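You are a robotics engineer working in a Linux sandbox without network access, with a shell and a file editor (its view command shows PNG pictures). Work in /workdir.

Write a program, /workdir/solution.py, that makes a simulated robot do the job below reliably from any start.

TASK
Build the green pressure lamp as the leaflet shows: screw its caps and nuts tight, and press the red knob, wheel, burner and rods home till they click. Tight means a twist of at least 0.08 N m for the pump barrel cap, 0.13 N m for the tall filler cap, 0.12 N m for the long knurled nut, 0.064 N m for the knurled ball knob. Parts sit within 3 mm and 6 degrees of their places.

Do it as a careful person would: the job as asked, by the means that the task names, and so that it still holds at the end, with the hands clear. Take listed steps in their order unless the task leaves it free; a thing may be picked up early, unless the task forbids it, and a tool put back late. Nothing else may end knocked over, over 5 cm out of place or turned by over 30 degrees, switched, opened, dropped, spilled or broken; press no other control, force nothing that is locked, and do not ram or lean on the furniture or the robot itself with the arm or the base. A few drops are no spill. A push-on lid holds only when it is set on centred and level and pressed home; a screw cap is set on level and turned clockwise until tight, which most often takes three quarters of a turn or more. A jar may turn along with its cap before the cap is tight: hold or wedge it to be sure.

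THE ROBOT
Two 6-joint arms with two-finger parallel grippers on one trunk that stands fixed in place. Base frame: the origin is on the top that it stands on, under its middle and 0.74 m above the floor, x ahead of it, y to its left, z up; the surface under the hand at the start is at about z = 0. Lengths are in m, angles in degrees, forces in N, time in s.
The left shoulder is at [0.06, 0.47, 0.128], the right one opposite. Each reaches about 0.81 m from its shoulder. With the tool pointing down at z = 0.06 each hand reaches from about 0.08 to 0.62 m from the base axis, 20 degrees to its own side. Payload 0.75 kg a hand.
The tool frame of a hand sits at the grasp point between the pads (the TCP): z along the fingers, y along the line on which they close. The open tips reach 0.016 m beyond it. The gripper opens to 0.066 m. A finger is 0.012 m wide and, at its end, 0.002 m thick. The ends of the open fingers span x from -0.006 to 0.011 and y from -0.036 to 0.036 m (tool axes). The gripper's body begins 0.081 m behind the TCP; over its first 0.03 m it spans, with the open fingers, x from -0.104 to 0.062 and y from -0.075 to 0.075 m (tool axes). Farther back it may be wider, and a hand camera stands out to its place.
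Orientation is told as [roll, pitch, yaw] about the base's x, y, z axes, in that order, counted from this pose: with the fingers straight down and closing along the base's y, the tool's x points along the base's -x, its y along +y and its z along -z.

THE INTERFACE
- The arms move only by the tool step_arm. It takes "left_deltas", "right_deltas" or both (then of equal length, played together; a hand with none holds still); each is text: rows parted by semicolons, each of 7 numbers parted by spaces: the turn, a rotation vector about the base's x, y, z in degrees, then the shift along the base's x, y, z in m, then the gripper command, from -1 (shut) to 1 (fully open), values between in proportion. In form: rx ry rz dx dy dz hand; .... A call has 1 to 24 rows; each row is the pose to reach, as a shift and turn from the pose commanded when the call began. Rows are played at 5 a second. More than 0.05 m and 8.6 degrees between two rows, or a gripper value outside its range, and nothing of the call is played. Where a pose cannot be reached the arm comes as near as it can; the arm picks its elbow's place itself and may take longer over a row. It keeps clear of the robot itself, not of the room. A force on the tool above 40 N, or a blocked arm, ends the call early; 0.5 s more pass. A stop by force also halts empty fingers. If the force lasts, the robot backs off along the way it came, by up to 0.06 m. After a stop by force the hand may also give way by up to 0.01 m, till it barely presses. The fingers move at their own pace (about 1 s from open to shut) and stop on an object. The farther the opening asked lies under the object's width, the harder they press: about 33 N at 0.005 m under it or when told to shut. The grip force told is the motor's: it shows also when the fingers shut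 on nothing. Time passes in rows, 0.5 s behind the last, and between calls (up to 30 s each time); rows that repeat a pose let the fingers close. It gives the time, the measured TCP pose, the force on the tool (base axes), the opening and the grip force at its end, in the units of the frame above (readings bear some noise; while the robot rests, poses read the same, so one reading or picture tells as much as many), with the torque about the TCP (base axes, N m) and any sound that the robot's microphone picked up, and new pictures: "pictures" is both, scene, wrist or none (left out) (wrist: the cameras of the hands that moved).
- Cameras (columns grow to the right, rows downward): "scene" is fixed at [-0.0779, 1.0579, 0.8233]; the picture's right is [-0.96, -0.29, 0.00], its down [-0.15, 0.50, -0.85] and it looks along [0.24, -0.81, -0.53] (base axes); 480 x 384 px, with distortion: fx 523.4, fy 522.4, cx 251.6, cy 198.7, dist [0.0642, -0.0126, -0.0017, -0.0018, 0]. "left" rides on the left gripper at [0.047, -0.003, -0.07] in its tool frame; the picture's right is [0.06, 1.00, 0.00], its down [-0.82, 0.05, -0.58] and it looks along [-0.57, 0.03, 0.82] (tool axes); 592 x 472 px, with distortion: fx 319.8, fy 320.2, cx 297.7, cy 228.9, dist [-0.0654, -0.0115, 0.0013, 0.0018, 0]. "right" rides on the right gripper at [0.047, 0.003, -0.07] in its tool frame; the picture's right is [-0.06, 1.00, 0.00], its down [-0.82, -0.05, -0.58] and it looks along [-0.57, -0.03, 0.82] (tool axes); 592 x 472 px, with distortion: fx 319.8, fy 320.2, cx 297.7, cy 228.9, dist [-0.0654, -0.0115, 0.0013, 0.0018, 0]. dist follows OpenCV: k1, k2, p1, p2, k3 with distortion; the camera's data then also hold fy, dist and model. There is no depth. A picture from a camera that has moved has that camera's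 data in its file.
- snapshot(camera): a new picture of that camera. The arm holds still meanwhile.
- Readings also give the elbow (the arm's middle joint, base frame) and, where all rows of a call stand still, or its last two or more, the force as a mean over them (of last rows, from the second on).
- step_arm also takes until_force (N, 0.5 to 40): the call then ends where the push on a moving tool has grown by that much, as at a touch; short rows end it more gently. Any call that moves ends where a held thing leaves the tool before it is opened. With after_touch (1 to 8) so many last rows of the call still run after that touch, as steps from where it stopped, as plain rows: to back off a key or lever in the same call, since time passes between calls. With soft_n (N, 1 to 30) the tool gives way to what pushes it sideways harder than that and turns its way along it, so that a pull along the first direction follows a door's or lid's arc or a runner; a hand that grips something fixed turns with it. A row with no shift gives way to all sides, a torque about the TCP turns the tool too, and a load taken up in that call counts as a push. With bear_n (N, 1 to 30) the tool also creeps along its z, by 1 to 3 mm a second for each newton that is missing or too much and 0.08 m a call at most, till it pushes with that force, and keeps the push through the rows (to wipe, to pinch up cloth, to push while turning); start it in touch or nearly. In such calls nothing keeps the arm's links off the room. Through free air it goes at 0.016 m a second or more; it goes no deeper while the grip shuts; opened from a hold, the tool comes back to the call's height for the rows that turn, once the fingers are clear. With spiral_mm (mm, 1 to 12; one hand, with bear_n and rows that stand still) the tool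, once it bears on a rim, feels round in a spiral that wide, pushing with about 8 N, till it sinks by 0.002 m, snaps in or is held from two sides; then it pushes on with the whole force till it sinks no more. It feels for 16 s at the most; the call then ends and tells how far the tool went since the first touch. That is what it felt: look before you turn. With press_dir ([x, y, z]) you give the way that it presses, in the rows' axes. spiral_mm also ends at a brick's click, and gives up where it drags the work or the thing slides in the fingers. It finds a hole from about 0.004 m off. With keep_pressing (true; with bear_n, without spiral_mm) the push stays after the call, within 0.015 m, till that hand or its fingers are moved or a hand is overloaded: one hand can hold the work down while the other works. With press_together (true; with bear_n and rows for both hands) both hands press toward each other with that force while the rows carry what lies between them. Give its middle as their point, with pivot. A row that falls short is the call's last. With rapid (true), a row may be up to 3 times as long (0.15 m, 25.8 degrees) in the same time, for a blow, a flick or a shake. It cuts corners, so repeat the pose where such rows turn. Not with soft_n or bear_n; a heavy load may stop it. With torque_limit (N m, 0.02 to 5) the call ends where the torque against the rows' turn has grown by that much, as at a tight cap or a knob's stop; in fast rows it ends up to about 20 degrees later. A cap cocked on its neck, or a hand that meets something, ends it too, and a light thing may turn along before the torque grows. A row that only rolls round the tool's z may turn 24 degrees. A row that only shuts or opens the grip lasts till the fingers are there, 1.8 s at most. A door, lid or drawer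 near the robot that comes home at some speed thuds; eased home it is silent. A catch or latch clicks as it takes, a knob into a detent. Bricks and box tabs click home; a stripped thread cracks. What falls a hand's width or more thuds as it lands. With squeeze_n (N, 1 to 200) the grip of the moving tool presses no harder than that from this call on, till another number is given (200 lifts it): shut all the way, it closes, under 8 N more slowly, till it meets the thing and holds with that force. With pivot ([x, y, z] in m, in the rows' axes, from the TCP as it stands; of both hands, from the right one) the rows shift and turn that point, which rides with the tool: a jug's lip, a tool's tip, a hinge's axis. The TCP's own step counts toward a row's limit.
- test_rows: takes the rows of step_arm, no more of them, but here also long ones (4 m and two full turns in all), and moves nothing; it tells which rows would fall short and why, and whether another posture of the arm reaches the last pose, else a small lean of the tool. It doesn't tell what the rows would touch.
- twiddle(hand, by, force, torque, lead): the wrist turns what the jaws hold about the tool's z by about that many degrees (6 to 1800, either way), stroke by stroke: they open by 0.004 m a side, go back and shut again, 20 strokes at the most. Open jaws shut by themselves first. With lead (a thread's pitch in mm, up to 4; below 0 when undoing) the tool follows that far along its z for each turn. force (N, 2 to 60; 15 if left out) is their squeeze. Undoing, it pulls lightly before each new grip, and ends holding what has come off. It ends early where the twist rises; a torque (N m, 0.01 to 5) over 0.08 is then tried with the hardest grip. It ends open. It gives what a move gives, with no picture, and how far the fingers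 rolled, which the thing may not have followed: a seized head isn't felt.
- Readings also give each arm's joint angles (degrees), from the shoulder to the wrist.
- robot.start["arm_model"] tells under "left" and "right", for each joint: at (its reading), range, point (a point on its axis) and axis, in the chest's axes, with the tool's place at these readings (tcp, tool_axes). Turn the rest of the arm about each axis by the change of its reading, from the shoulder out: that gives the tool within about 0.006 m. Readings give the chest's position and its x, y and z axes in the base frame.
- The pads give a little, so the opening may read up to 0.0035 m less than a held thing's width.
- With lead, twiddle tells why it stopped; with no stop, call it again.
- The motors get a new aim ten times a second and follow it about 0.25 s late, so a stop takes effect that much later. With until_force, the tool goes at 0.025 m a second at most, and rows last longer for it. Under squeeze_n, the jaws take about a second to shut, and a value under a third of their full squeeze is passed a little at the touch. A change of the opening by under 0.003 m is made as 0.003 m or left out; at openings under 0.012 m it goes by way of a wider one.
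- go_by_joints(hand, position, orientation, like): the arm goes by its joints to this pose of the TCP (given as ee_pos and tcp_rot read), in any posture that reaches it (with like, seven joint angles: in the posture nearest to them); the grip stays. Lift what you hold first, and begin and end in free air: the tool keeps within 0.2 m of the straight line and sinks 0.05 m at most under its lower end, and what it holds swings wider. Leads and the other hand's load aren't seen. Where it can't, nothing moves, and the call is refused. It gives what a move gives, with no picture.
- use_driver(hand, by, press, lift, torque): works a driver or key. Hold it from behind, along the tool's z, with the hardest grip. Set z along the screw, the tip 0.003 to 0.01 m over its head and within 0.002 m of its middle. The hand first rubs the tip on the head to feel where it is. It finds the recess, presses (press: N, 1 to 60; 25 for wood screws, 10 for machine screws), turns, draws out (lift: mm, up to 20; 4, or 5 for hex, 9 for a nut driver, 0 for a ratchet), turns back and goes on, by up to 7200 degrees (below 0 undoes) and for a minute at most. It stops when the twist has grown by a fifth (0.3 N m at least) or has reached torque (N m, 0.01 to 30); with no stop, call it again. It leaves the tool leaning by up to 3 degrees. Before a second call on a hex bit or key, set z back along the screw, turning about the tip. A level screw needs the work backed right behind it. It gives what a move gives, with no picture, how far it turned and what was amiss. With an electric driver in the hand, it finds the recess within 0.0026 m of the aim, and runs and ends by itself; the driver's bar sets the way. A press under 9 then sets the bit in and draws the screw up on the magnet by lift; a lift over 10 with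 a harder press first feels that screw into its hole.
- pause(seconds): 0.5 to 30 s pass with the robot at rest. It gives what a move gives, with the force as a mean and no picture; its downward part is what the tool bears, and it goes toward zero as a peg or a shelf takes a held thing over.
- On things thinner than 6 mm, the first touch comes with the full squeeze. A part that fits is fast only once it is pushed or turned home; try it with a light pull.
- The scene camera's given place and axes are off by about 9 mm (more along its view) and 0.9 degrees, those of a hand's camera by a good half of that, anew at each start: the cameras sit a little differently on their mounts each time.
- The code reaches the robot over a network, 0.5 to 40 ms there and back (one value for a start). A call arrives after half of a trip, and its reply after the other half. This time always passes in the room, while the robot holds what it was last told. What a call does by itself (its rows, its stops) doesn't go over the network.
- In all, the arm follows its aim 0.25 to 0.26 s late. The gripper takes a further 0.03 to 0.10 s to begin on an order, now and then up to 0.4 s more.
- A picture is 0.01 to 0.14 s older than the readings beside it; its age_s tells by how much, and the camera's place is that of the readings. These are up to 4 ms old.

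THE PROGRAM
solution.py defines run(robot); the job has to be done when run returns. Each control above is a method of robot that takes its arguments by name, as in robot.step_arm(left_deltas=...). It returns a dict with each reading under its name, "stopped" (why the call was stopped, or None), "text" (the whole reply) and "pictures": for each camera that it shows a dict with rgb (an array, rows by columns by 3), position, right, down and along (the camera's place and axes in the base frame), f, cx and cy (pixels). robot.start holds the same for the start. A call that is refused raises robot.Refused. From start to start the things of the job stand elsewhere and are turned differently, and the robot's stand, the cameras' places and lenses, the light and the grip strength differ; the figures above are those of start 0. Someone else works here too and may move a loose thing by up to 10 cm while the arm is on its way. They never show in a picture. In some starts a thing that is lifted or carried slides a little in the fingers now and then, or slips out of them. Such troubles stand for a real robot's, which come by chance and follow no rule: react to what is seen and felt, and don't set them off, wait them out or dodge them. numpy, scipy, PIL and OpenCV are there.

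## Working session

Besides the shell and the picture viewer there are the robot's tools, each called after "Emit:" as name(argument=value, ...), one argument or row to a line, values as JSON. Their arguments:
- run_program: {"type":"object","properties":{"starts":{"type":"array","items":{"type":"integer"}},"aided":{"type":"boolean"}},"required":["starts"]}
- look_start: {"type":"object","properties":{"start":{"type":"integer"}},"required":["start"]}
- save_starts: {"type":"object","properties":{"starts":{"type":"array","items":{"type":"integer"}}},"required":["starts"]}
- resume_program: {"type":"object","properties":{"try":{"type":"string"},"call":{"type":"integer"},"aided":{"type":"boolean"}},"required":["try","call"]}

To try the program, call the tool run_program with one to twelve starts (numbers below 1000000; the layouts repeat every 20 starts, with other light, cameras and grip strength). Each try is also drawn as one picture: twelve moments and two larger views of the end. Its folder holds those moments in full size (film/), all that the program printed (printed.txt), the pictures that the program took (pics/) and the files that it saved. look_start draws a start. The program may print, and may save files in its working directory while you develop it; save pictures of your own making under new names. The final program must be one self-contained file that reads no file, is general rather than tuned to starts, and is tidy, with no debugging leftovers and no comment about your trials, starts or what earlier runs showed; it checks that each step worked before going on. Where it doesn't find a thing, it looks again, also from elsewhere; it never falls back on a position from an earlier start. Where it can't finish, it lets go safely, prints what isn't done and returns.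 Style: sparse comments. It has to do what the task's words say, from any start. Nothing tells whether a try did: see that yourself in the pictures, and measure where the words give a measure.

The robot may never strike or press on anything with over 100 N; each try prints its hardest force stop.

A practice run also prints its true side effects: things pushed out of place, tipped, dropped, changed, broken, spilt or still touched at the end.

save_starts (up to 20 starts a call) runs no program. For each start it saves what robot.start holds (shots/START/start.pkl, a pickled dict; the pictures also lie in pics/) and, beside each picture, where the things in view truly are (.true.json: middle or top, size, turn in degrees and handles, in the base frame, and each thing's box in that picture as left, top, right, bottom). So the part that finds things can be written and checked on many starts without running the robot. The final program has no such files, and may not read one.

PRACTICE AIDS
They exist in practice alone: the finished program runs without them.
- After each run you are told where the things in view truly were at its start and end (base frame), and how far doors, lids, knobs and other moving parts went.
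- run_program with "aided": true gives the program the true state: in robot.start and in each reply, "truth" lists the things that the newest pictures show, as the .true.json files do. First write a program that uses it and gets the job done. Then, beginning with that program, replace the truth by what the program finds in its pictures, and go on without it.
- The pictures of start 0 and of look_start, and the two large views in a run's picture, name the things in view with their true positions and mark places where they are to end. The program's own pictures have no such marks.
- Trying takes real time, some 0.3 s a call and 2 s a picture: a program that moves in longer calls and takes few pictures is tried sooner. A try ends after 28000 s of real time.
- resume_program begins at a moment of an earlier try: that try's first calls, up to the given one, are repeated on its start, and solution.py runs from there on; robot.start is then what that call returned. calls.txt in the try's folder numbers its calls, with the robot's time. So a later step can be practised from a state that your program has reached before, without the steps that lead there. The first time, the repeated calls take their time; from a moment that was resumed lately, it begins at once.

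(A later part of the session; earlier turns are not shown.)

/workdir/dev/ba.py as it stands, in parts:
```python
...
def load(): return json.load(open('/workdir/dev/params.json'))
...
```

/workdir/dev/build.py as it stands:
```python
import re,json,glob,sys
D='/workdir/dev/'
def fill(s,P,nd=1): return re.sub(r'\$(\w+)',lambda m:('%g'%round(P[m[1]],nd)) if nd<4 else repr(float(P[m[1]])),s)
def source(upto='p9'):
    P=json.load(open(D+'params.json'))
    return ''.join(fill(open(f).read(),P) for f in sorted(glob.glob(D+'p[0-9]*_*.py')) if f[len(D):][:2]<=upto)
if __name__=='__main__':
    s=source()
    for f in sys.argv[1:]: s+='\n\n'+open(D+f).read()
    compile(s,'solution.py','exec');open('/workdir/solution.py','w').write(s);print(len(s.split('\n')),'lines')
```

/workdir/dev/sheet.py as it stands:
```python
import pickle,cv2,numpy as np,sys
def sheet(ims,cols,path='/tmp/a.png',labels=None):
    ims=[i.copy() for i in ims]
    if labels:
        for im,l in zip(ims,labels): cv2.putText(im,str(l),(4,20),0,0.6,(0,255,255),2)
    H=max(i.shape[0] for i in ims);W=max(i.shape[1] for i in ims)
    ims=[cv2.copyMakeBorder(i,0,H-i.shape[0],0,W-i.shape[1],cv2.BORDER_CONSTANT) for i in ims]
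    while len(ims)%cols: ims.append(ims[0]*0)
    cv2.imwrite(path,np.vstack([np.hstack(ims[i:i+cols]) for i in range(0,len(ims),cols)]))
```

```bash
cd /workdir/dev; cat p3_view.py p4_arm.py
```

```text
# ---------------------------------------------------------------- pictures

class Thing:
    """A rigid body. Its pose is kept in the frame of what carries it: the board, a part or a hand."""

    def __init__(self, name, shapes, local=None, parent=None):
        self.name, self.shapes, self.parent, self.slot = name, shapes, parent, None
        self.local = np.eye(4) if local is None else local
        self.middles = np.array([s.middle for s in shapes])
        self.sizes = np.array([s.size for s in shapes])
        self.cloud = np.vstack([s.cloud(5 * MM) for s in shapes])

    @property
    def T(self):
        return self.local if self.parent is None else self.parent.T @ self.local

    def state(self):
        return self.local

    def correct(self, state, d):
        self.local = nudge(state, d)

    def sway(self, n):
        """How the thing moves in the board's frame as the filter's n numbers change."""
        A = np.zeros((6, n)) if self.parent is None else self.parent.sway(n)
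        if self.slot is not None:
            A[:, self.slot] = carry(np.eye(4) if self.parent is None else self.parent.T) @ lever(self.local[:3, 3])
        return A


def cast(things, eye, rays, through=(GLASS,)):
    """Distance, stuff and owner of what each ray meets first."""
    depth, stuff, owner = np.full(len(rays), np.inf), np.full(len(rays), GREY), np.full(len(rays), -1)
    for i, thing in enumerate(things):
        T = thing.T
        o, d = apply(inv(T), eye), rays @ T[:3, :3]
        to = thing.middles - o
        along = to @ d.T
        near = ((to * to).sum(1) - thing.sizes ** 2)[:, None] < along * np.maximum(along, 0)
        for shape, mask in zip(thing.shapes, near):
            k = np.flatnonzero(mask)
            if len(k) and shape.stuff[0] not in through:
                t, m = shape.hit(o, d[k])
                front = t < depth[k]
                depth[k[front]], stuff[k[front]], owner[k[front]] = t[front], m[front], i
    return depth, stuff, owner


class View:
    """One picture. Points in it are given in ideal pixels: undistorted, from the optical axis."""

    def __init__(self, picture, T):
        self.T = T
        self.f, self.fy = picture['f'], picture.get('fy', picture['f'])
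        self.centre = picture['cx'], picture['cy']
        self.dist = np.array(picture.get('dist', np.zeros(5)), float).tolist()
        self.rgb = cv2.GaussianBlur(np.asarray(picture['rgb'], np.float32), (0, 0), 0.6)

    def pixels(self, uv):
        x, y = (np.asarray(uv[..., k] / self.f, np.float32).clip(-1.3, 1.3) for k in (0, 1))
        k1, k2, p1, p2, k3 = self.dist
        s = x * x + y * y
        radial = 1 + s * (k1 + s * (k2 + s * k3))
        return (self.centre[0] + self.f * (x * radial + 2 * p1 * x * y + p2 * (s + 2 * x * x)),
                self.centre[1] + self.fy * (y * radial + 2 * p2 * x * y + p1 * (s + 2 * y * y)))

    def sample(self, image, uv):
        return cv2.remap(image, *self.pixels(uv), cv2.INTER_LINEAR, borderMode=cv2.BORDER_REPLICATE)

    def within(self, uv, margin=4):
        u, v = self.pixels(uv)
        h, w = self.rgb.shape[:2]
        return (u > margin) & (u < w - 1 - margin) & (v > margin) & (v < h - 1 - margin)

    def project(self, P):
        c = (P - self.T[:3, 3]) @ self.T[:3, :3]
        return self.f * c[..., :2] / np.maximum(c[..., 2:], 1e-4)

    def rays(self, uv):
        return unit(np.c_[uv, np.full(len(uv), self.f)]) @ self.T[:3, :3].T

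    def slopes(self, P):
        """How the pixels of the points change as the points move: (n, 2, 3)."""
        c = (P - self.T[:3, 3]) @ self.T[:3, :3]
        J = np.zeros((len(P), 2, 3))
        J[:, 0, 0] = J[:, 1, 1] = 1
        J[:, :, 2] = -c[:, :2] / c[:, 2:]
        return self.f / c[:, 2, None, None] * J @ self.T[:3, :3].T


class Edges:
    """The points of the things' edges that a view should show, with the stuff on their two sides."""

    def __init__(self, view, things, scene, step=5.0, whole=False):
        eye = view.T[:3, 3]
        P, ways, owner, kind = [np.zeros((0, 3))], [np.zeros((0, 3))], [[]], [[]]
        self.source = []
        for i, thing in enumerate(things):
            T = thing.T
            local, to = apply(inv(T), eye), apply(T, thing.middles) - eye
            far = norm(to, axis=1)
            for shape, d, ahead in zip(thing.shapes, far, to @ view.T[:3, 2]):
                if whole or ahead + shape.size > 0.6 * (d - shape.size):
                    tags, way = shape.edges(local, step * max(d, 0.06) / view.f)
                    self.source.append((thing, shape, tags))
                    P.append(apply(T, shape.points(tags)))
                    ways.append(way @ T[:3, :3].T)
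                    owner.append(np.full(len(tags), i))
                    kind.append(np.full(len(tags), shape.stuff[0]))
        P, ways, owner, kind = np.vstack(P), np.vstack(ways), np.concatenate(owner), np.concatenate(kind)
        k = np.flatnonzero((whole | view.within(view.project(P))) & ((P - eye) @ view.T[:3, 2] > 0.02))
        k = k[cast(scene, eye, unit(P[k] - eye))[0] > norm(P[k] - eye, axis=1) - 0.8 * MM]
        uv, tangent = view.project(P[k]), unit(np.einsum('nij,nj->ni', view.slopes(P[k]), ways[k]))
        normal = tangent[:, ::-1] * [1, -1]
        depth, stuff, _ = (v.reshape(2, -1) for v in cast(scene, eye, view.rays(np.r_[uv - 1.6 * normal, uv + 1.6 * normal])))
        keep = ((stuff == FINGER).any(0) == (kind[k] == FINGER)) & (stuff != FINGER).any(0)
        self.index = k[keep]
        self.P, self.owner = P[self.index], owner[self.index].astype(int)
        self.uv, self.normal, self.stuff = uv[keep], normal[keep], stuff[:, keep]
        self.kind = kind[self.index].astype(int)


OPPONENT = np.array([[0.33, 0.34, 0.33], [1.1, -1.1, 0], [0.5, 0.5, -1.0]], np.float32)


def crossings(view, edges, reach, count=3):
    """Offsets along the normals at which the picture has edges, and how well each suits."""
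    s = np.arange(-reach - 2, reach + 3.0)
    line = view.sample(view.rgb, edges.uv[:, None] + s[:, None] * edges.normal[:, None]) @ OPPONENT.T
    step = norm(line[:, 2:] - line[:, :-2], axis=2)
    a, b, c = step[:, :-2], step[:, 1:-1], step[:, 2:]
    contrast = b / (line[:, :-4, 0] + line[:, 4:, 0] + 80)
    merit = ((b >= a) & (b > c)) * contrast ** 2 / (contrast ** 2 + 0.06 ** 2)
    offset = s[2:-2] + 0.5 * (a - c) / np.minimum(a - 2 * b + c, -1e-6)
    best = np.argsort(-merit * (1 - 0.5 * np.abs(s[2:-2]) / reach), 1)[:, :count]
    merit = np.take_along_axis(merit, best, 1)
    return np.where(merit > 0, np.take_along_axis(offset, best, 1), 0), merit


# ---------------------------------------------------------------- arms (in axes at the shoulder)

UPPER, KINK, FORE, TOOL = np.hypot(0.0595, 0.3), np.arctan2(0.0595, 0.3), 0.3, 0.1998
LIMITS = np.array([(-150, -45, 30, -140, 18, -168), (150, 66, 168, 140, 121, 168)]) * DEG
OPEN = 0.066


def spins(axis, a):
    K = np.cross(np.eye(3), axis)
    return np.eye(3) + np.sin(a)[..., None, None] * K + (1 - np.cos(a))[..., None, None] * (K @ K)


def frames(t, R):
    T = np.zeros(np.broadcast_shapes(t.shape[:-1], R.shape[:-2]) + (4, 4))
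    T[..., :3, :3], T[..., :3, 3], T[..., 3, 3] = R, t, 1
    return T


def chain(Q):
    """The tool's poses at the joint angles Q, with the joints' points and axes."""
    R, p, points, axes = np.eye(3), np.zeros(Q.shape[:-1] + (3,)), [], []
    links = [(0, 0, 0), (0.0595, 0, 0.3), (0, 0, FORE), (0, 0, 0), (0, 0, 0), (0, 0, TOOL)]
    for j, (axis, link) in enumerate(zip((Z, Y, Y, Z, Y, Z), links)):
        R = R @ spins(axis, Q[..., j])
        points.append(p)
        axes.append(R @ axis)
        p = p + R @ link
    return frames(p, R), np.stack(points, -2), np.stack(axes, -2)


def jacobian(q):
    T, points, axes = chain(q)
    return T, np.c_[np.cross(axes, T[:3, 3] - points), axes].T


def angles(T):
    """The joint angles for tool poses, elbow up and wrist bent down; NaN out of reach."""
    w = T[..., :3, 3] - TOOL * T[..., :3, 2]
    far, slope = norm(w, axis=-1), np.arctan2(np.hypot(w[..., 0], w[..., 1]), w[..., 2])
    with np.errstate(invalid='ignore'):
        upper = slope - np.arccos((UPPER ** 2 + far ** 2 - FORE ** 2) / (2 * UPPER * far)) - KINK
        fore = slope + np.arccos((FORE ** 2 + far ** 2 - UPPER ** 2) / (2 * FORE * far))
    waist = np.arctan2(w[..., 1], w[..., 0])
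    M = spins(Y, -fore) @ spins(Z, -waist) @ T[..., :3, :3]
    return np.stack([waist, upper, fore - upper, np.arctan2(M[..., 1, 2], M[..., 0, 2]),
                     np.arccos(M[..., 2, 2].clip(-1, 1)), np.arctan2(M[..., 2, 1], -M[..., 2, 0])], -1)


def loads(Q):
    """The lever of the hand's weight about each joint."""
    T, points, axes = chain(Q)
    return -np.cross(axes, (T[..., :3, 3] - 0.11 * T[..., :3, 2])[..., None, :] - points)[..., 2]


def read_pose(position, rpy):
    return frame(position, Rotation.from_euler('xyz', rpy, degrees=True).as_matrix() @ np.diag([-1.0, 1, -1]))


class Arm:
    """One arm: its readings, what has been learnt of their errors, and its commands."""

    BASE, ZERO, SAG, MOUNT, DRIFT = (slice(k, k + 6) for k in range(0, 30, 6))
    WANDER = spread(0.35, 0.1)

    def __init__(self, world, side, start):
        self.world, self.side, self.slot = world, side, None
        self.shoulder = np.array(start['arm_model'][side]['point'][1]) + np.round(start['chest position'], 3)
        self.signs = np.array([-1, 1, 1, -1, 1, -1]) if side == 'left' else np.ones(6)
        self.errors = np.zeros(30)
        self.q = self.command = None
        self.hand, self.held, self.squeeze = 1.0, None, 200
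        self.slack, self.bias = np.zeros(6), np.zeros(6)
        self.friction = np.array([(0, 0, 0.14, 0), (0, -2.7, 0.3, 1.8), (-0.35, 0, 0.5, 0),
                                  (0, -3, 0.13, 0), (-0.1, 0, 0.22, 0), (0, 0, 0.2, 0)]) * DEG
        self.doubt = np.array([np.diag([0.1, 0.3, 0.08, 0.3]), np.diag([0.3, 1, 0.3, 0.7]), np.diag([0.4, 0.5, 0.2, 0.3]),
                               *[np.diag([0.1, 1, 0.08, 0.3])] * 3]) ** 2 * DEG ** 2
        self.fingers = [Thing('finger', FINGERS[k], parent=self) for k in (-1, 1)]
        self.read(start)
        camera = start['pictures'][side]
        self.mount = inv(read_pose(start[side + '_ee_pos'], start[side + '_tcp_rot'])) @ frame(
            camera['position'], np.array([camera['right'], camera['down'], camera['along']]).T)
        self.mount[:3, :3] = rot(rotvec(self.mount[:3, :3]))

    def read(self, reply):
        q = np.array(reply[self.side + '_joint angles'])[[0, 1, 3, 4, 5, 6]] * self.signs * DEG
        self.reading = shifted(read_pose(reply[self.side + '_ee_pos'], reply[self.side + '_tcp_rot']), -self.shoulder)
        T, J = jacobian(q)
        weight = np.r_[np.full(3, 1 / (0.07 * MM)), np.full(3, 1 / (0.04 * DEG))]
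        J, e = J * weight[:, None], gap(self.reading, T) * weight
        q = q + np.linalg.solve(J.T @ J + np.eye(6) / (0.04 * DEG) ** 2, J.T @ e)
        self.travel = 0 if self.q is None else norm(q - self.q)
        self.q, self.opening = q, reply[self.side + '_opening']
        self.force, self.moment = (np.array(reply[self.side + key]) for key in ('_force', '_moment'))
        for thing, k in zip(self.fingers, (-1, 1)):
            thing.local = frame(k * Y * self.opening / 2)
        self.correct(self.errors, 0)

    def state(self):
        return self.errors

    def correct(self, state, d):
        self.errors = e = state + d
        self.base = nudge(frame(self.shoulder), e[self.BASE])
        self.load = loads(self.q)
        T, self.J = jacobian(self.q + e[self.ZERO] + e[self.SAG] * self.load)
        self.T = nudge(self.base @ T, e[self.DRIFT])

    def sway(self, n):
        A, L = np.zeros((6, n)), lever(self.T[:3, 3])
        J = L @ np.kron(np.eye(2), self.base[:3, :3]) @ self.J
        A[:, self.slot] = np.c_[lever(self.base[:3, 3]), J, J * self.load, np.zeros((6, 6)), L]
        return A

    def camera(self):
        return self.T @ nudge(self.mount, self.errors[self.MOUNT])

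    def camera_sway(self, n):
        A = self.sway(n)
        A[:, self.slot][:, self.MOUNT] = carry(self.T) @ lever(self.mount[:3, 3])
        return A

    def solve(self, T):
        """The readings at which the tool truly has the poses T."""
        drift = self.errors[self.DRIFT]
        Q = angles(inv(self.base) @ frames(T[..., :3, 3] - drift[:3], rot(-drift[3:]) @ T[..., :3, :3]))
        Q = Q - self.errors[self.ZERO]
        return Q - self.errors[self.SAG] * loads(Q - self.errors[self.SAG] * loads(Q))

    def lag(self, Q):
        """How far the joints hang behind their command, and how far friction holds them either way."""
        g = loads(Q)
        a, b, c, d = self.friction.T
        return a + b * g, np.maximum(c + d * np.abs(g), 0.05 * DEG)

    def learn(self, ways):
        lead = angles(self.command) - self.q
        for j in np.flatnonzero(ways):
            h = np.array([1, self.load[j], ways[j], ways[j] * abs(self.load[j])])
            gain = self.doubt[j] @ h / (h @ self.doubt[j] @ h + (0.25 * DEG) ** 2)
            self.friction[j] += gain * np.clip(lead[j] - h @ self.friction[j], -0.7 * DEG, 0.7 * DEG)
            self.doubt[j] -= np.outer(gain, h @ self.doubt[j])

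    def send(self, poses, hands=None, **options):
        """Commands the poses, one a row."""
        hands = [self.hand] * len(poses) if hands is None else hands
        steps = [gap(T, self.command) for T in poses]
        rows = ['%.3f %.3f %.3f %.5f %.5f %.5f %.4f' % (*d[3:] / DEG, *d[:3], hand) for d, hand in zip(steps, hands)]
        reply = self.world.call('step_arm', **{self.side + '_deltas': '; '.join(rows)}, **options)
        self.command = self.reading if 'measured one' in reply['text'] else poses[-1]
        self.hand = hands[-1]
        return reply

    def follow(self, Q, stride=30 * MM, hand=None, **options):
        """Follows a joint path that begins where the arm is, leading each joint by its lag."""
        T = chain(Q)[0]
        turn = np.arccos(np.clip((np.einsum('nij,nij->n', T[1:, :3, :3], T[:-1, :3, :3]) - 1) / 2, -1, 1))
        cost = np.maximum(norm(np.diff(T[:, :3, 3], axis=0), axis=1) / stride, turn / (6.5 * DEG))
        cost = np.r_[0, np.cumsum(np.maximum(cost, np.abs(np.diff(Q, axis=0)).max(1) / (9 * DEG)))]
        n = max(1, int(np.ceil(cost[-1])))
        marks = np.linspace(0, cost[-1], n + 1)
        if n > 2:
            marks = np.r_[0, marks[1] / 3, marks[1:-1], marks[-1] - marks[1] / 3, marks[-1]]
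        Q = np.array([np.interp(marks, cost, column) for column in Q.T]).T
        middle, play = self.lag(Q)
        slack, stuck, run, aims = self.slack.copy(), Q[0].copy(), np.zeros(6), []
        bias = angles(self.command) - self.q - middle[0] - slack * play[0]
        for k in range(1, len(Q)):
            moved = np.abs(Q[k] - stuck) > 0.04 * DEG
            way = np.where(moved, np.sign(Q[k] - stuck), slack)
            run = np.where(way == slack, run, 0) + (Q[k] - stuck) * moved
            slack, stuck = way, np.where(moved, Q[k], stuck)
            aims.append(Q[k] + middle[k] + slack * play[k] + bias * np.exp(-(norm(Q[k] - Q[0]) / 0.25) ** 2))
        poses = list(chain(np.array(aims))[0])
        self.hand = self.hand if hand is None else hand
        reply = None
        for k in range(0, len(poses), 20):
            reply = self.send(self.split(poses[k:k + 20]), **options)
            if reply['stopped']:
                self.slack = np.zeros(6)
                return reply
        self.slack = slack
        if norm(Q[-1] - Q[0]) > 0.25:
            self.learn(np.where(np.abs(run) > 1.5 * DEG, slack, 0))
        return reply

    def split(self, poses):
        """Puts in rows wherever a step would be too long."""
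        out, last = [], self.command
        for T in poses:
            d = gap(T, last)
            n = int(max(norm(d[:3]) / 0.049, norm(d[3:]) / (8.5 * DEG))) + 1
            out += [nudge(last, d * (k + 1) / n) for k in range(n)]
            last = T
        return out

    def anchor(self):
        """Makes the commanded pose known, by giving one outright."""
        q = self.q + self.lag(self.q)[0]
        T = shifted(chain(q)[0], self.shoulder)
        rpy = Rotation.from_matrix(T[:3, :3] @ np.diag([-1.0, 1, -1])).as_euler('xyz', degrees=True)
        self.world.call('go_by_joints', hand=self.side, position=T[:3, 3].tolist(), orientation=rpy.tolist(),
                        like=np.insert(q * self.signs / DEG, 2, 0).tolist())
        self.command, self.slack = chain(q)[0], np.zeros(6)
```

```bash
cd /workdir/dev; cat p5_world.py p6_find.py; cat off.py
```

```text
# ---------------------------------------------------------------- the filter

RANDOM = np.random.default_rng(1)


def explore(J, offsets, merit, centre, S, reach):
    """The pose change that best matches the edges, by rounds of ever finer random trials."""
    k = RANDOM.permutation(len(J))[:260]
    J, s, inverse = J[k], np.arange(-reach - 4, reach + 5), np.linalg.inv(S)
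    trials = centre + RANDOM.normal(size=(1500, len(S))) @ np.linalg.cholesky(S).T
    trials[0] = 0
    for width in np.geomspace(max(reach / 7, 1.5), 1.0, 3 if reach < 12 else 5):
        table = (merit[k, None] * np.exp(-0.5 * ((s[:, None] - offsets[k, None]) / width) ** 2)).max(2)
        table[:, [0, -1]] = table.mean(1, keepdims=True) / 2
        table = np.log(1 + table / (table.mean(1, keepdims=True) + 0.1))
        at = np.clip(trials @ J.T + reach + 4.5, 0, len(s) - 1).astype(int)
        score = table[np.arange(len(k)), at].sum(1) * min(0.5, 50 / len(k))
        score -= 0.5 * (((trials - centre) @ inverse) * (trials - centre)).sum(1)
        best = trials[np.argsort(-score)[:40]]
        scatter = np.linalg.cholesky(np.linalg.inv(4 * inverse + J.T @ J / len(k) / (0.6 * width) ** 2))
        trials = np.r_[best, np.repeat(best, 20, 0) + RANDOM.normal(size=(800, len(S))) @ scatter.T]
    return best[0]


class World:
    """Both arms' errors and all parts' poses, in one Kalman filter that is fed with edges."""

    def __init__(self, robot):
        self.robot, self.members, self.P, self.sounds = robot, [], np.zeros((0, 0)), []
        self.arms = [Arm(self, side, robot.start) for side in ('left', 'right')]
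        self.left, self.right = self.arms
        for arm in self.arms:
            arm.correct(arm.errors, np.r_[-0.335, 0.055, np.zeros(28)])
            self.enrol(arm, block_diag(spread([6, 3, 2], 0.4), np.diag([0.1, 0.6, 0.6, 1.2, 2.2, 2.2]) ** 2 * DEG ** 2,
                                       np.diag([0.01, 0.6, 1.2, 2, 2, 0.01]) ** 2 * DEG ** 2,
                                       spread([6, 6, 9], 0.6), arm.WANDER))
        self.loosen(50, 1.5)
        self.board = Thing('board', SHAPES['board'])
        self.things = {'board': self.board}

    def call(self, control, **arguments):
        reply = getattr(self.robot, control)(**arguments)
        for arm in self.arms:
            arm.read(reply)
            keep, k = np.exp(-arm.travel / 0.6), np.arange(len(self.P))[arm.slot][arm.DRIFT]
            self.P[k] *= keep
            self.P[:, k] *= keep
            self.P[np.ix_(k, k)] += (1 - keep ** 2) * arm.WANDER
            arm.correct(np.r_[arm.errors[:-6], keep * arm.errors[-6:]], 0)
        return reply

    def enrol(self, member, cov):
        member.slot = slice(len(self.P), len(self.P) + len(cov))
        self.members.append(member)
        self.P = block_diag(self.P, cov)

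    def loosen(self, shift, turn):
        """Allows for the board having slid."""
        A = np.zeros((len(self.P), 6))
        for arm in self.arms:
            A[arm.slot][arm.BASE] = lever(-arm.base[:3, 3])
        self.P += A @ spread([shift, shift, 0], [0, 0, turn]) @ A.T

    def put(self, name, local, cov, parent=None):
        """Enters a part afresh."""
        if name not in self.things:
            self.things[name] = Thing(name, SHAPES[name.rstrip(' 1234')])
        thing = self.things[name]
        if thing.slot is None:
            self.enrol(thing, cov)
        thing.local, thing.parent = local, parent
        self.P[thing.slot], self.P[:, thing.slot] = 0, 0
        self.P[thing.slot, thing.slot] = cov
        return thing

    def blur(self, thing, cov):
        self.P[thing.slot, thing.slot] += cov

    def scene(self):
        return [*self.things.values(), *self.left.fingers, *self.right.fingers]

    def snap(self, arm):
        view = View(self.robot.snapshot(camera=arm.side)['pictures'][arm.side], arm.camera())
        view.arm = arm
        return view

    def fit(self, view, things, need=0.3, floor=spread(0.1, 0.1)):
        """Fits the things' edges to the picture. Returns the share that matched; under need, nothing changes."""
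        n, states = len(self.P), [member.state() for member in self.members]
        dx, share = np.zeros(n), 0.0
        for turn in range(4):
            view.T = view.arm.camera()
            edges = Edges(view, things, self.scene(), 6.0 if len(things) > 2 else 4.0)
            seen = np.unique(edges.owner)
            if len(edges.P) < 12:
                share = 0.0
                break
            g = np.einsum('ni,nij->nj', edges.normal, view.slopes(edges.P))
            J, A, eye = np.zeros((len(g), 6 * len(seen))), [], view.arm.camera_sway(n)
            for k, i in enumerate(seen):
                mine = edges.owner == i
                centre = edges.P[mine].mean(0)
                J[mine, 6 * k:6 * k + 6] = np.c_[g[mine], np.cross(edges.P[mine] - centre, g[mine])]
                A.append(lever(-centre) @ (things[i].sway(n) - eye))
            A = np.vstack(A)
            S, z0 = A @ self.P @ A.T + np.kron(np.eye(len(seen)), floor), A @ dx
            if turn == 0:
                doubt = np.percentile(np.sqrt(((J @ S) * J).sum(1)), 90)
            reach = int(np.clip(2.5 * doubt + 2.5, 3, 45))
            offsets, merit = crossings(view, edges, reach, 3 if reach < 10 else 6)
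            d = np.zeros(len(S))
            if doubt > 1.3:
                near = np.linalg.inv(np.linalg.inv(S) + (turn > 0) * J.T @ J / len(J) / (0.5 * doubt) ** 2)
                d = explore(J, offsets, merit, 0 * z0, near, reach)
            for sigma in np.geomspace(1.4, 0.6, 7):
                w = merit * np.exp(-0.5 * ((offsets - (J @ d)[:, None]) / sigma) ** 2)
                w = w / (w.sum(1, keepdims=True) + 0.15)
                H = (J.T * w.sum(1)) @ J / (2 * sigma) ** 2
                pull = np.linalg.solve(np.eye(len(S)) + H @ S, J.T @ (w * offsets).sum(1) / (2 * sigma) ** 2 + H @ z0)
                d = S @ pull - z0
            dx, share = self.P @ A.T @ pull, w.sum() / len(w)
            for member, state in zip(self.members, states):
                member.correct(state, dx[member.slot])
            doubt = min(doubt, np.percentile(np.abs(J @ d), 90)) / 4
            if doubt < 0.5:
                break
        if share < need or share == 0:
            for member, state in zip(self.members, states):
                member.correct(state, np.zeros(n)[member.slot])
        else:
            K = self.P @ A.T
            self.P = self.P - K @ np.linalg.solve(np.eye(len(S)) + H @ S, H @ K.T)
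            self.P = (self.P + self.P.T) / 2
        view.T, view.count = view.arm.camera(), len(edges.P)
        return share


# ---------------------------------------------------------------- finding things

class Chart:
    """A picture made ready for searching: undistorted maps of edges by direction, of colours and of what is hidden."""

    HALF = np.array([330, 264])
    COARSE = 4

    def __init__(self, view, known):
        self.view = view
        grid = np.stack(np.meshgrid(*[np.arange(-h, h, dtype=np.float32) for h in self.HALF]), -1)
        rgb = view.sample(view.rgb, grid)
        coarse = grid[2::self.COARSE, 2::self.COARSE]
        depth, stuff, _ = (v.reshape(coarse.shape[:2]) for v in cast(known, view.T[:3, 3], view.rays(coarse.reshape(-1, 2))))
        blind = cv2.dilate(((stuff == FINGER) | ~view.within(coarse)).astype(np.uint8), np.ones((3, 3)))
        self.depth = np.where(blind, 0, depth)
        tones = rgb @ OPPONENT.T
        gx, gy = (cv2.Sobel(tones, -1, *d) / 4 for d in ((1, 0), (0, 1)))
        xx, xy, yy = (gx * gx).sum(2), (gx * gy).sum(2), (gy * gy).sum(2)
        power = (xx + yy) / (2 * cv2.blur(tones[..., 0], (5, 5)) + 80) ** 2
        strength, angle = power / (power + 0.06 ** 2), np.arctan2(2 * xy, xx - yy)
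        self.edges = []
        for a in np.arange(8) * np.pi / 4:
            edge = cv2.dilate(strength * np.maximum(np.cos(angle - np.float32(a)), 0) ** 2, np.ones((3, 3)))
            self.edges.append((100 * (cv2.blur(edge, (3, 3)) - 0.5 * cv2.blur(edge, (21, 21)))).astype(np.int8))
        self.edges = np.array(self.edges)
        r, g, b = np.log(cv2.blur(rgb, (3, 3)) + 6).transpose(2, 0, 1)
        self.colours = np.zeros((ANY + 1, *r.shape), np.int8)
        self.colours[GREEN] = np.clip((g - r - 0.12) * 800, -100, 100)

    def at(self, uv):
        u, v = (np.clip(uv[..., k] + self.HALF[k] + 0.5, 0, 2 * self.HALF[k] - 1).astype(np.int32) for k in (0, 1))
        return v, u

    def scores(self, thing, shifts, step=6.0, inset=2.5):
        """For each shift of the thing: the sums of edge and of colour evidence, and the number of points seen."""
        view = self.view
        edges = Edges(view, [thing], [thing], step, whole=True)
        P = edges.P.astype(np.float32) + shifts[:, None].astype(np.float32)
        uv = view.project(P)
        v, u = self.at(uv)
        seen = self.depth[v // self.COARSE, u // self.COARSE] > norm(P - view.T[:3, 3], axis=2) - 12 * MM
        way = np.round(np.arctan2(*edges.normal.T[::-1]) / (np.pi / 8)).astype(int) % 8
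        colour = 0
        for side, stuff, other in zip((-inset, inset), edges.stuff, edges.stuff[::-1]):
            there = self.at(uv + side * edges.normal)
            colour = colour + np.where(stuff == GREY, -0.5 * np.maximum(self.colours[(other, *there)], 0),
                                       self.colours[(stuff, *there)])
        return np.array([(self.edges[way, v, u] * seen).sum(1) / 100, (colour * seen).sum(1) / 100, seen.sum(1)])


def square(half, pitch):
    s = np.arange(-half, half + pitch / 2, pitch) * MM
    return np.array([(x, y, 0) for x in s for y in s])


def lock(world, view, half):
    """Finds the tank within half millimetres of where it is thought to be, and the board from there."""
    tank, arm = world.things['tank'], view.arm
    chart, shifts = Chart(view, arm.fingers), square(half, 4)
    _, colour, seen = chart.scores(tank, shifts, 14.0, 7.0)
    shift = shifts[np.argmax(colour / (seen + 60))]
    middle = tank.T[:3, 3] + 0.06 * Z
    g = view.slopes((middle + shift)[None])[0]
    H = np.c_[g, np.cross(middle + shift, g)] @ -arm.camera_sway(len(world.P))
    gain = world.P @ H.T @ np.linalg.inv(H @ world.P @ H.T + 7 ** 2 * np.eye(2))
    dx = gain @ g @ shift
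    for member in world.members:
        member.correct(member.state(), dx[member.slot])
    world.P = world.P - gain @ H @ world.P
import pickle,json,sys,os,time,glob
sys.path.insert(0,'/workdir/dev')
import build
exec(build.source())
from sheet import sheet
np.set_printoptions(precision=2,suppress=True,linewidth=200)
class Fake:
    def __init__(s,start): s.start=start;s.now=start
    def step_arm(s,**k): return s.now
    def snapshot(s,camera): return s.now
def draw(view,E,k=1,crop=None,col=(255,0,255),gam=.8):
    im=(255*(view.rgb[:,:,::-1].clip(0,255)/255)**gam).astype(np.uint8)
    im=cv2.resize(im,None,fx=k,fy=k,interpolation=cv2.INTER_CUBIC)
    if E is not None:
        u,v=view.pixels(E.uv)
        for a,b in zip((u+.5)*k-.5,(v+.5)*k-.5): cv2.circle(im,(int(a*16),int(b*16)),int(11 if k<3 else 18),col,-1,cv2.LINE_AA,4)
    if crop is not None:
        c=np.array(view.pixels(view.project(np.array([crop[0]]))))[:,0]*k; h=crop[1]
        im=cv2.getRectSubPix(im,(2*h,2*h),(float(c[0]),float(c[1])))
    return im[::-1,::-1]
NAMES={'leather-cupped plunger':'plunger','fuel strainer':'strainer','perforated collar':'collar','burner plate':'plate','brass heat baffle':'baffle','straight generator':'generator','clean glass globe':'globe','frame top ring':'ring','green enamel hood':'hood','pump barrel cap':'pump cap','red pump knob':'knob','tall filler cap':'filler cap','black valve handwheel':'wheel','long knurled nut':'nut','twin-mantle burner':'burner','frame rod':'rod'}
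def truth_of(st):
    o={}
    for f in glob.glob(f'/workdir/shots/{st%20}/pics/*.true.json'):
        j=json.load(open(f))
        for t in (j if isinstance(j,list) else j.get('things',j.get('truth'))): o[NAMES.get(t['name'],t['name'])]=t
    return o
def origin(tr): return np.array([tr['plate']['centre'][0]-.110,tr['plate']['centre'][1]-.175,0])
```

```bash
cd /workdir/dev; cat exp1.py; cat reg.py t_lock.py sheet.py crops.py; ls /workdir /workdir/runs /workdir/shots/0 /workdir/shots/0/pics; cat /workdir/shots/0/pics/000_scene.true.json | head -c 5000
```

```text
import sys,pickle,numpy as np
sys.path.insert(0,'/workdir/dev')
import kin
from lib0 import E,rv,Rot,R0
def run(robot):
    out=open('out.txt','w'); log=[]
    S=('left','right'); r=robot.start; qc={}; g={s:1 for s in S}
    def rows(s,q1,n,hold):
        p0,Ra,_=kin.fk(s,qc[s]);o=[]
        for i in range(n+hold):
            p,R,_=kin.fk(s,qc[s]+(q1-qc[s])*min(1,(i+1)/n))
            o.append(' '.join('%.5f'%v for v in [*Rot.from_matrix(R@Ra.T).as_rotvec(degrees=True),*(p-p0),g[s]]))
        return ';'.join(o)
    def mv(t,tag,n=None,hold=1,**kw):
        if n is None:
            n=1
            for s in t:
                Q=np.linspace(qc[s],t[s],21);F=[kin.fk(s,q) for q in Q]
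                n=max(n,int(np.ceil(20*max(max(np.linalg.norm(a[0]-b[0])/.045,Rot.from_matrix(a[1]@b[1].T).magnitude()/.14) for a,b in zip(F,F[1:])))))
            if n>23:
                mv({s:(qc[s]+t[s])/2 for s in t},'half',hold=0);return mv(t,tag,hold=hold,**kw)
        r=robot.step_arm(**{s+'_deltas':rows(s,t[s],n,hold) for s in t},**kw)
        r['tag']=tag;r['prev']=dict(qc);qc.update(t);r['qc']=dict(qc);r['g']=dict(g);log.append(r)
        print(tag,r['stopped'],r['clock'],[l for l in r['text'].split('\n') if ':' not in l[:24] and 'allow' not in l],file=out,flush=True)
        return r
    def IK(s,p,R): 
        a=np.arctan2(p[1]-kin.SH[s][1],p[0]-.06)
        return kin.ik(s,np.array(p),R,[a,0,1.6,0,1.5,0])
    for s in S:
        q=kin.qread(r,s);p=np.array(r[s+'_ee_pos'])+[0,0,.02];o=r[s+'_tcp_rot']
        r2=robot.go_by_joints(hand=s,position=list(p),orientation=o,like=r[s+'_joint angles'])
        print(r2['text'],file=out)
        qc[s]=kin.ik(s,p,E(*o),q)
    rng=np.random.default_rng(1)
    mv({'left':IK('left',[.3,.3,.3],E(0,0,-30)),'right':IK('right',[.3,-.3,.3],E(0,0,30))},'home')
    for v in(1,.5,0,-.3,-.6,-.85,-1):
        g={s:v for s in S};mv(dict(qc),'grip',1,4,pictures='wrist')
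    g={s:1 for s in S}
    for k in range(12):
        t={}
        for s,m in(('left',1),('right',-1)):
            while 1:
                p=[rng.uniform(.25,.42),m*rng.uniform(.13,.36),rng.uniform(.24,.3)]
                if k%2: p[1]=m*rng.uniform(.11,.16)
                az=np.degrees(np.arctan2(p[1]-.47*m,p[0]-.06))
                R=rv([0,0,az+rng.uniform(-40,40)])@E(0,-rng.uniform(0,45),0)@rv([0,0,rng.uniform(-30,30)])
                q=IK(s,p,R)
                if np.linalg.norm(p-.2*R[:,2]-kin.SH[s])<.58 and q[1]>-.5 and .4<q[4]<2.1 and abs(kin.fk(s,q)[0]-p).max()<1e-4: break
            t[s]=q
        mv(t,'far');mv(dict(qc),'wait',1,0)
        for pat in([1,-1,-1,1,1,1],[-1,1,1,-1,-1,-1],[1,-1,1,1,-1,-1],[-1,1,-1,-1,1,1]):
            mv({s:qc[s]+np.radians(pat)*[1.5,3.5,3,2,2,2] for s in S},'pat',4,1)
            if k%3==0: mv(dict(qc),'wait',1,0)
    # the hands look at each other
    for yaw in(0,90,180):
        R=rv([0,0,75])@E(0,-50,0)
        mv({'left':kin.ik('left',np.array([.3,.14,.25]),E(0,0,-54+yaw-90),IK('left',[.3,.14,.25],E(0,0,-54))+[0,0,0,0,0,-np.radians(yaw-90)]),'right':IK('right',[.3,-.12,.3],R)},'see',pictures='both')
    pickle.dump(log,open('log.pkl','wb'))
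# registers the old exploration views, per-view free pose
from off import *
Arm.WANDER=spread(1.5,.4)
out={}
for st in(11,0,14):
    log=pickle.load(open(f'../runs/005_start{st}/log.pkl','rb'));start=pickle.load(open(f'../shots/{st}/start.pkl','rb'))
    tr=truth_of(st);org=origin(tr)
    rb=Fake(start);w=World(rb)
    w.put('tank',spot(0,0,12),spread([.3,.3,.1],[.1,.1,.3]))
    for n,t in tr.items():
        if n in SHAPES and n not in('rod','nut','burner','tank') and t['tilt']<1: w.put(n,frame(np.r_[t['centre'][:2],t['foot_top_z'][0]]-org),spread([.3,.3,.2],[.1,.1,.1]))
    for k,at in enumerate(ROD_RACK): w.put(f'rod {k+1}',spot(*at,12),spread([.3,.3,.1],[.5,.5,.1]))
    L=[r for r in log if r.get('pictures')][:48];done=set();res={}
    order=[8,7,35,33]+list(range(48));order+=order
    for i in order:
        if i>=len(L): continue
        r=L[i];rb.now=r;w.call('step_arm');arm=w.left if r['side']=='left' else w.right
        v=w.snap(arm)
        if i not in res: w.fit(v,arm.fingers,.2,spread(.3,.3))
        if arm not in done: lock(w,v,90);done.add(arm)
        for k in range(8):
            q=w.fit(v,[t for t in w.things.values()],.5-k*.01)
            if q>.5-k*.01: break
        res[i]=(q,k,v.T.copy(),arm.side,arm.q.copy(),arm.mount.copy(),nudge(arm.mount,arm.errors[18:24]))
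    print(st,' '.join('%d:%.2f/%d'%(i,*res[i][:2]) for i in sorted(res)))
    out[st]=(res,{n:t.T for n,t in w.things.items()},org)
pickle.dump(out,open('reg.pkl','wb'))
from off import *
R=pickle.load(open('reg.pkl','rb'))
for st in(11,0,14):
  log=pickle.load(open(f'../runs/005_start{st}/log.pkl','rb'));start=pickle.load(open(f'../shots/{st}/start.pkl','rb'))
  L=[r for r in log if r.get('pictures')];o=[]
  for i in [3,7,8,9,10,11,12,13,29,31,32,33,35,36,37,38,39]:
    rb=Fake(start);w=World(rb)
    w.put('tank',spot(0,0,12),spread([.7,.7,.1],[.1,.1,1]))
    for n,p in(('plate',(110,175,22)),('ring',(110,330,22)),('baffle',(-55,262,22))): w.put(n,spot(*p),spread([1,1,.1],[.1,.1,1]))
    r=L[i];rb.now=r;w.call('step_arm');arm=w.left if r['side']=='left' else w.right
    v=w.snap(arm);qf=w.fit(v,arm.fingers,.2,spread(.3,.3));lock(w,v,100);s=''
    for k in range(4):
        q=w.fit(v,[w.board,w.things['tank']],.48);s+='%.2f '%q
        if q>.48: break
    g=gap(v.T,R[st][0][i][2]);o.append(f'{i}: {s}{norm(g[:3])*1e3:.1f}mm')
  print(' | '.join(o))
import pickle,cv2,numpy as np,sys
def sheet(ims,cols,path='/tmp/a.png',labels=None):
    ims=[i.copy() for i in ims]
    if labels:
        for im,l in zip(ims,labels): cv2.putText(im,str(l),(4,20),0,0.6,(0,255,255),2)
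    H=max(i.shape[0] for i in ims);W=max(i.shape[1] for i in ims)
    ims=[cv2.copyMakeBorder(i,0,H-i.shape[0],0,W-i.shape[1],cv2.BORDER_CONSTANT) for i in ims]
    while len(ims)%cols: ims.append(ims[0]*0)
    cv2.imwrite(path,np.vstack([np.hstack(ims[i:i+cols]) for i in range(0,len(ims),cols)]))
from ba2 import *
V=views();P=json.load(open('params_ba.json'));S=models(P)
for v,(T,Ts) in zip(V,pickle.load(open('ba2.pkl','rb'))):
    v.T=T
    for t,x in zip(v.things,Ts): t.local=x;t.shapes=S[t.kind]
def best(kind,p,el,half,n=1,sts=(11,0,14)):
    c=[]
    for v in V:
        for t in v.things:
            if t.kind==kind and v.st in sts:
                x=apply(t.T,np.array(p)*MM);d=v.T[:3,3]-x;e=np.degrees(np.arcsin(d[2]/norm(d)))
                if (x-v.T[:3,3])@v.T[:3,2]>0 and v.within(v.project(x),50) and cast(v.scene[-2:],v.T[:3,3],unit(x-v.T[:3,3])[None])[1][0]!=FINGER: c.append((norm(d)*(1+abs(e-el)/30),v,t,x,norm(d)))
    c.sort(key=lambda a:a[0]);o=[]
    for _,v,t,x,d in c[:n]:
        k=150/(half*MM*v.f/d)
        o+=[draw(v,None,k,(x,150)),draw(v,Edges(v,[t],v.scene,3),k,(x,150))]
    return o
if __name__=='__main__':
    sheet(sum([best(*a) for a in eval(sys.argv[1])],[]),4)
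/workdir:
dev
pics
runs
shots
solution.py
start0

/workdir/runs:
002_start0
003_start0
004_start0
005_start0
005_start11
005_start14
006_start11
007_start11
007_start23

/workdir/shots/0:
pics
start.pkl

/workdir/shots/0/pics:
000_left.json
000_left.png
000_left.true.json
000_right.json
000_right.png
000_right.true.json
000_scene.json
000_scene.png
000_scene.true.json
{"time_s": 0.0, "things": [{"name": "leather-cupped plunger", "centre": [0.3, -0.345, 0.045], "size": [0.015, 0.015, 0.066], "yaw": -90.0, "tilt": 0, "foot_top_z": [0.012, 0.078], "box": [253, 158, 258, 175]}, {"name": "fuel strainer", "centre": [0.265, -0.359, 0.023], "size": [0.021, 0.021, 0.021], "yaw": 176.0, "tilt": 0, "foot_top_z": [0.012, 0.033], "box": [264, 170, 271, 178]}, {"name": "perforated collar", "centre": [0.229, 0.117, 0.035], "size": [0.081, 0.081, 0.046], "yaw": 16.0, "tilt": 0, "foot_top_z": [0.012, 0.058], "box": [216, 247, 233, 281]}, {"name": "burner plate", "centre": [0.42, 0.145, 0.029], "size": [0.134, 0.134, 0.013], "yaw": -90.0, "tilt": 0, "foot_top_z": [0.022, 0.035], "box": [127, 242, 183, 278]}, {"name": "brass heat baffle", "centre": [0.255, 0.232, 0.027], "size": [0.074, 0.074, 0.01], "yaw": -90.0, "tilt": 0, "foot_top_z": [0.022, 0.033], "box": [189, 284, 223, 308]}, {"name": "straight generator", "centre": [0.3, -0.285, 0.057], "size": [0.01, 0.01, 0.082], "yaw": -90.0, "tilt": 0, "foot_top_z": [0.016, 0.098], "box": [249, 162, 252, 183]}, {"name": "clean glass globe", "centre": [0.43, -0.2, 0.062], "size": [0.098, 0.098, 0.1], "yaw": -90.0, "tilt": 0, "foot_top_z": [0.012, 0.112], "box": [184, 158, 199, 200]}, {"name": "frame top ring", "centre": [0.42, 0.3, 0.027], "size": [0.134, 0.134, 0.01], "yaw": -90.0, "tilt": 0, "foot_top_z": [0.022, 0.032], "box": [93, 281, 156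, 324]}, {"name": "green enamel hood", "centre": [0.471, -0.37, 0.039], "size": [0.131, 0.131, 0.053], "yaw": 122.0, "tilt": 0, "foot_top_z": [0.012, 0.065], "box": [188, 157, 227, 172]}, {"name": "pump barrel cap", "centre": [0.263, -0.3, 0.019], "size": [0.029, 0.029, 0.014], "yaw": 107.0, "tilt": 0, "foot_top_z": [0.012, 0.026], "box": [258, 180, 268, 188]}, {"name": "red pump knob", "centre": [0.356, -0.407, 0.02], "size": [0.021, 0.021, 0.015], "yaw": 177.0, "tilt": 0, "foot_top_z": [0.012, 0.027], "box": [241, 161, 247, 167]}, {"name": "tall filler cap", "centre": [0.207, -0.263, 0.023], "size": [0.031, 0.031, 0.021], "yaw": -112.0, "tilt": 0, "foot_top_z": [0.012, 0.033], "box": [273, 186, 283, 197]}, {"name": "black valve handwheel", "centre": [0.225, -0.415, 0.019], "size": [0.03, 0.03, 0.013], "yaw": -90.0, "tilt": 0, "foot_top_z": [0.012, 0.025], "box": [279, 165, 288, 173]}, {"name": "long knurled nut", "centre": [0.154, -0.115, 0.011], "size": [0.021, 0.021, 0.03], "yaw": -84.0, "tilt": 90, "foot_top_z": [0.0, 0.021], "box": [280, 218, 288, 230]}, {"name": "twin-mantle burner", "centre": [0.324, -0.168, 0.032], "size": [0.075, 0.046, 0.158], "yaw": -130.0, "tilt": 71, "foot_top_z": [-0.031, 0.094]}, {"name": "frame rod", "centre": [0.215, 0.31, 0.059], "size": [0.01, 0.01, 0.094], "yaw": -90.0, "tilt": 0, "foot_top_z": [0.012, 0.106], "box": [208, 294, 214, 324]}]}
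```

View /workdir/start0/pics/000_scene.png

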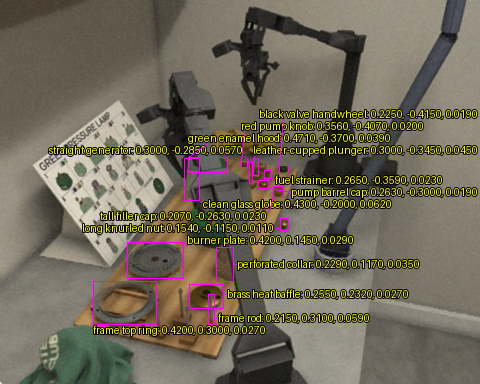

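```bash
cd /workdir; ls pics | head; ls runs/005_start11/pics | head -5; ls runs/005_start11/pics | wc -l; cat dev/ba2.py; cat dev/ba.py
```

```text
000_left.json
000_left.png
000_right.json
000_right.png
000_scene.json
114
from ba import *
def views(sts=(11,0,14)):
    R=pickle.load(open('reg.pkl','rb'));V=[]
    for st in sts:
        res,th,org=R[st]
        L=[r for r in pickle.load(open(f'../runs/005_start{st}/log.pkl','rb')) if r.get('pictures')]
        things=[]
        for n,T in th.items():
            k=n.rstrip(' 1234');pr=spread([.4,.4,1e-3],[1e-3,1e-3,.3])
            if k in('plate','ring','baffle','generator','plunger'): pr=spread([.05,.05,1e-3],[1e-3,1e-3,.1]);T=frame(np.round(T[:3,3],3))
            if k=='board': pr=None
            if k=='tank': T=spot(0,0,12);pr=spread([.2,.2,1e-3],[1e-3,1e-3,.3])
            elif k=='rod': pr=spread([.4,.4,1e-3],[.7,.7,1e-3]);T=shifted(T,[0,0,.012-T[2,3]])
            elif k!='board': T=frame(np.r_[T[:2,3],round(T[2,3],3)])
            things.append(mk(k,T,pr))
        if st==11: things.append(mk('burner',spot(-5,-170,15),spread(.3,1)))
        for i,d in res.items():
            v=View(L[i]['pictures'][d[3]],d[2]);v.T0=v.T.copy();v.prior=spread(3,1);v.things=things;v.st=st;v.i=i;v.side=d[3]
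            H=v.T@inv(shifted(d[6],np.array([3.05,0,-.9])*MM));v.scene=things+[mk('finger'+c,H@frame(k*Y*.033)) for c,k in(('-',-1),('+',1))];V.append(v)
    return V
if __name__=='__main__':
    V=views();P=load();keys=[k for k in P if k[:2] not in('f_','nu','ba') ]
    thin=('pl_Ro','pl_Ri','rg_Ro','rg_Ri','gl_R','gl_r','hd_z0','hd_z1','hd_z3','hd_z4','ge_z0','ge_z1','ro_z0','ro_z1','co_R','co_r','gl_h')
    ba(V,P,keys,[(4,1.2),(3,.8),(3,.6)],{k:.3 if k in thin else 1.5 for k in keys},5)
    json.dump(P,open('params_ba.json','w'));pickle.dump([(v.T,[t.T for t in v.things]) for v in V],open('ba2.pkl','wb'))
from off import *
import scipy.sparse as sp,re
TEMPLATE=open('/workdir/dev/p2_models.py').read()
def models(P):
    g=dict(globals());exec(build.fill(TEMPLATE,P,9),g)
    S=dict(g['SHAPES']);S['finger-']=g['FINGERS'][-1];S['finger+']=g['FINGERS'][1];return S
def same(a,b): return np.array_equal(a.corners,b.corners) if isinstance(a,Hull) else (np.array_equal(a.r,b.r) and np.array_equal(a.z,b.z) and np.array_equal(a.T,b.T))
def mk(kind,T,prior=None):
    t=Thing(kind,SHAPES.get(kind) or FINGERS[1 if kind[-1]=='+' else -1],T);t.kind=kind;t.prior=prior;t.T0=T.copy();return t
def ba(V,P,keys,rounds,sd=2.0,step=4):
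    """V: views with .things (fitted), .scene (occluders), .prior (cov about .T0)"""
    prior=dict(P);nk=len(keys)
    th=list({id(t):t for v in V for t in v.scene+v.things}.values());free=[t for t in th if t.prior is not None]
    for i,t in enumerate(free): t.ix=nk+6*i
    for reach,sg in rounds:
        S=models(P)
        for t in th: t.shapes=S[t.kind]
        dS={}
        for j,k in enumerate(keys):
            S2=models({**P,k:P[k]+0.01})
            for n in S:
                for a,b in zip(S[n],S2[n]):
                    if not same(a,b): dS.setdefault(id(a),[]).append((j,b))
        n=nk+6*len(free);data=[]
        for v in V:
            E=Edges(v,v.things,v.scene,step);off,mer=crossings(v,E,reach)
            g=np.einsum('ni,nij->nj',E.normal,v.slopes(E.P))
            J=np.zeros((len(g),n+6),np.float32);J[:,n:]=-np.c_[g,np.cross(E.P-v.T[:3,3],g)];at=0
            for t,s,tags in E.source:
                rows=np.flatnonzero((E.index>=at)&(E.index<at+len(tags)));tg=tags[E.index[rows]-at];at+=len(tags)
                if not len(rows): continue
                if t.prior is not None: J[rows,t.ix:t.ix+6]=np.c_[g[rows],np.cross(E.P[rows]-t.T[:3,3],g[rows])]
                for j,b in dS.get(id(s),[]): J[rows,j]=(((b.points(tg)-s.points(tg))@t.T[:3,:3].T)*g[rows]).sum(1)/0.01
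            data.append((sp.csr_matrix(J).astype(float),off,mer))
        W=np.r_[[1/(sd[k] if isinstance(sd,dict) else sd)**2 for k in keys],*[1/np.diag(t.prior) for t in free]]
        e0=np.r_[[P[k]-prior[k] for k in keys],*[gap(t.T,t.T0) for t in free]]
        d=np.zeros(n);dc=np.zeros((len(V),6))
        for s in np.geomspace(sg,max(0.5,sg/2),3):
            H=np.diag(W);b=-W*(d+e0);back=[]
            for (J,off,mer),c,v in zip(data,dc,V):
                Wc=np.linalg.inv(v.prior)
                r=off-(J@np.r_[d,c])[:,None];w=mer*np.exp(-r*r/2/s**2);w=w/(w.sum(1,keepdims=True)+0.15)
                h=(J.T@J.multiply(w.sum(1)[:,None])).toarray()/s**2/4;g=J.T@(w*r).sum(1)/s**2/4;g[n:]-=Wc@(c+gap(v.T,v.T0))
                Ci=np.linalg.inv(h[n:,n:]+Wc);H+=h[:n,:n]-h[:n,n:]@Ci@h[n:,:n];b+=g[:n]-h[:n,n:]@Ci@g[n:]
                back.append((Ci@g[n:],Ci@h[n:,:n]));v.q=w.sum()/max(1,len(w))
            x=np.linalg.solve(H,b);d+=x;dc+=np.array([a-B@x for a,B in back])
        for j,k in enumerate(keys):P[k]+=d[j]
        for t in free:t.local=nudge(t.local,d[t.ix:t.ix+6])
        for v,c in zip(V,dc):v.T=nudge(v.T,c)
        print('round',reach,sg,'q',np.mean([v.q for v in V]).round(3),flush=True)
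    S=models(P)
    for t in th: t.shapes=S[t.kind]
    sds=np.sqrt(np.diag(np.linalg.inv(H)))
    print('  '.join('%s %.1f>%.2f(%.2f)'%(k,prior[k],P[k],s) for k,s in zip(keys,sds)))
def load(): return json.load(open('/workdir/dev/params.json'))
def save(P): json.dump({k:round(float(v),2) for k,v in P.items()},open('/workdir/dev/params.json','w'),indent=0)
```

```bash
cd /workdir/dev; cat > v1.py <<'E'
import pickle,sys,numpy as np
from sheet import sheet
log=pickle.load(open(sys.argv[1],'rb'))
L=[r for r in log if r.get('pictures')]
idx=eval(sys.argv[2])
sheet([list(L[i]['pictures'].values())[0]['rgb'][::-1,::-1,::-1] for i in idx],3,labels=idx)
E
python v1.py ../runs/005_start11/log.pkl "[3,8,12,16,20,24,31,35,42]"
```

```text
(no output)
```

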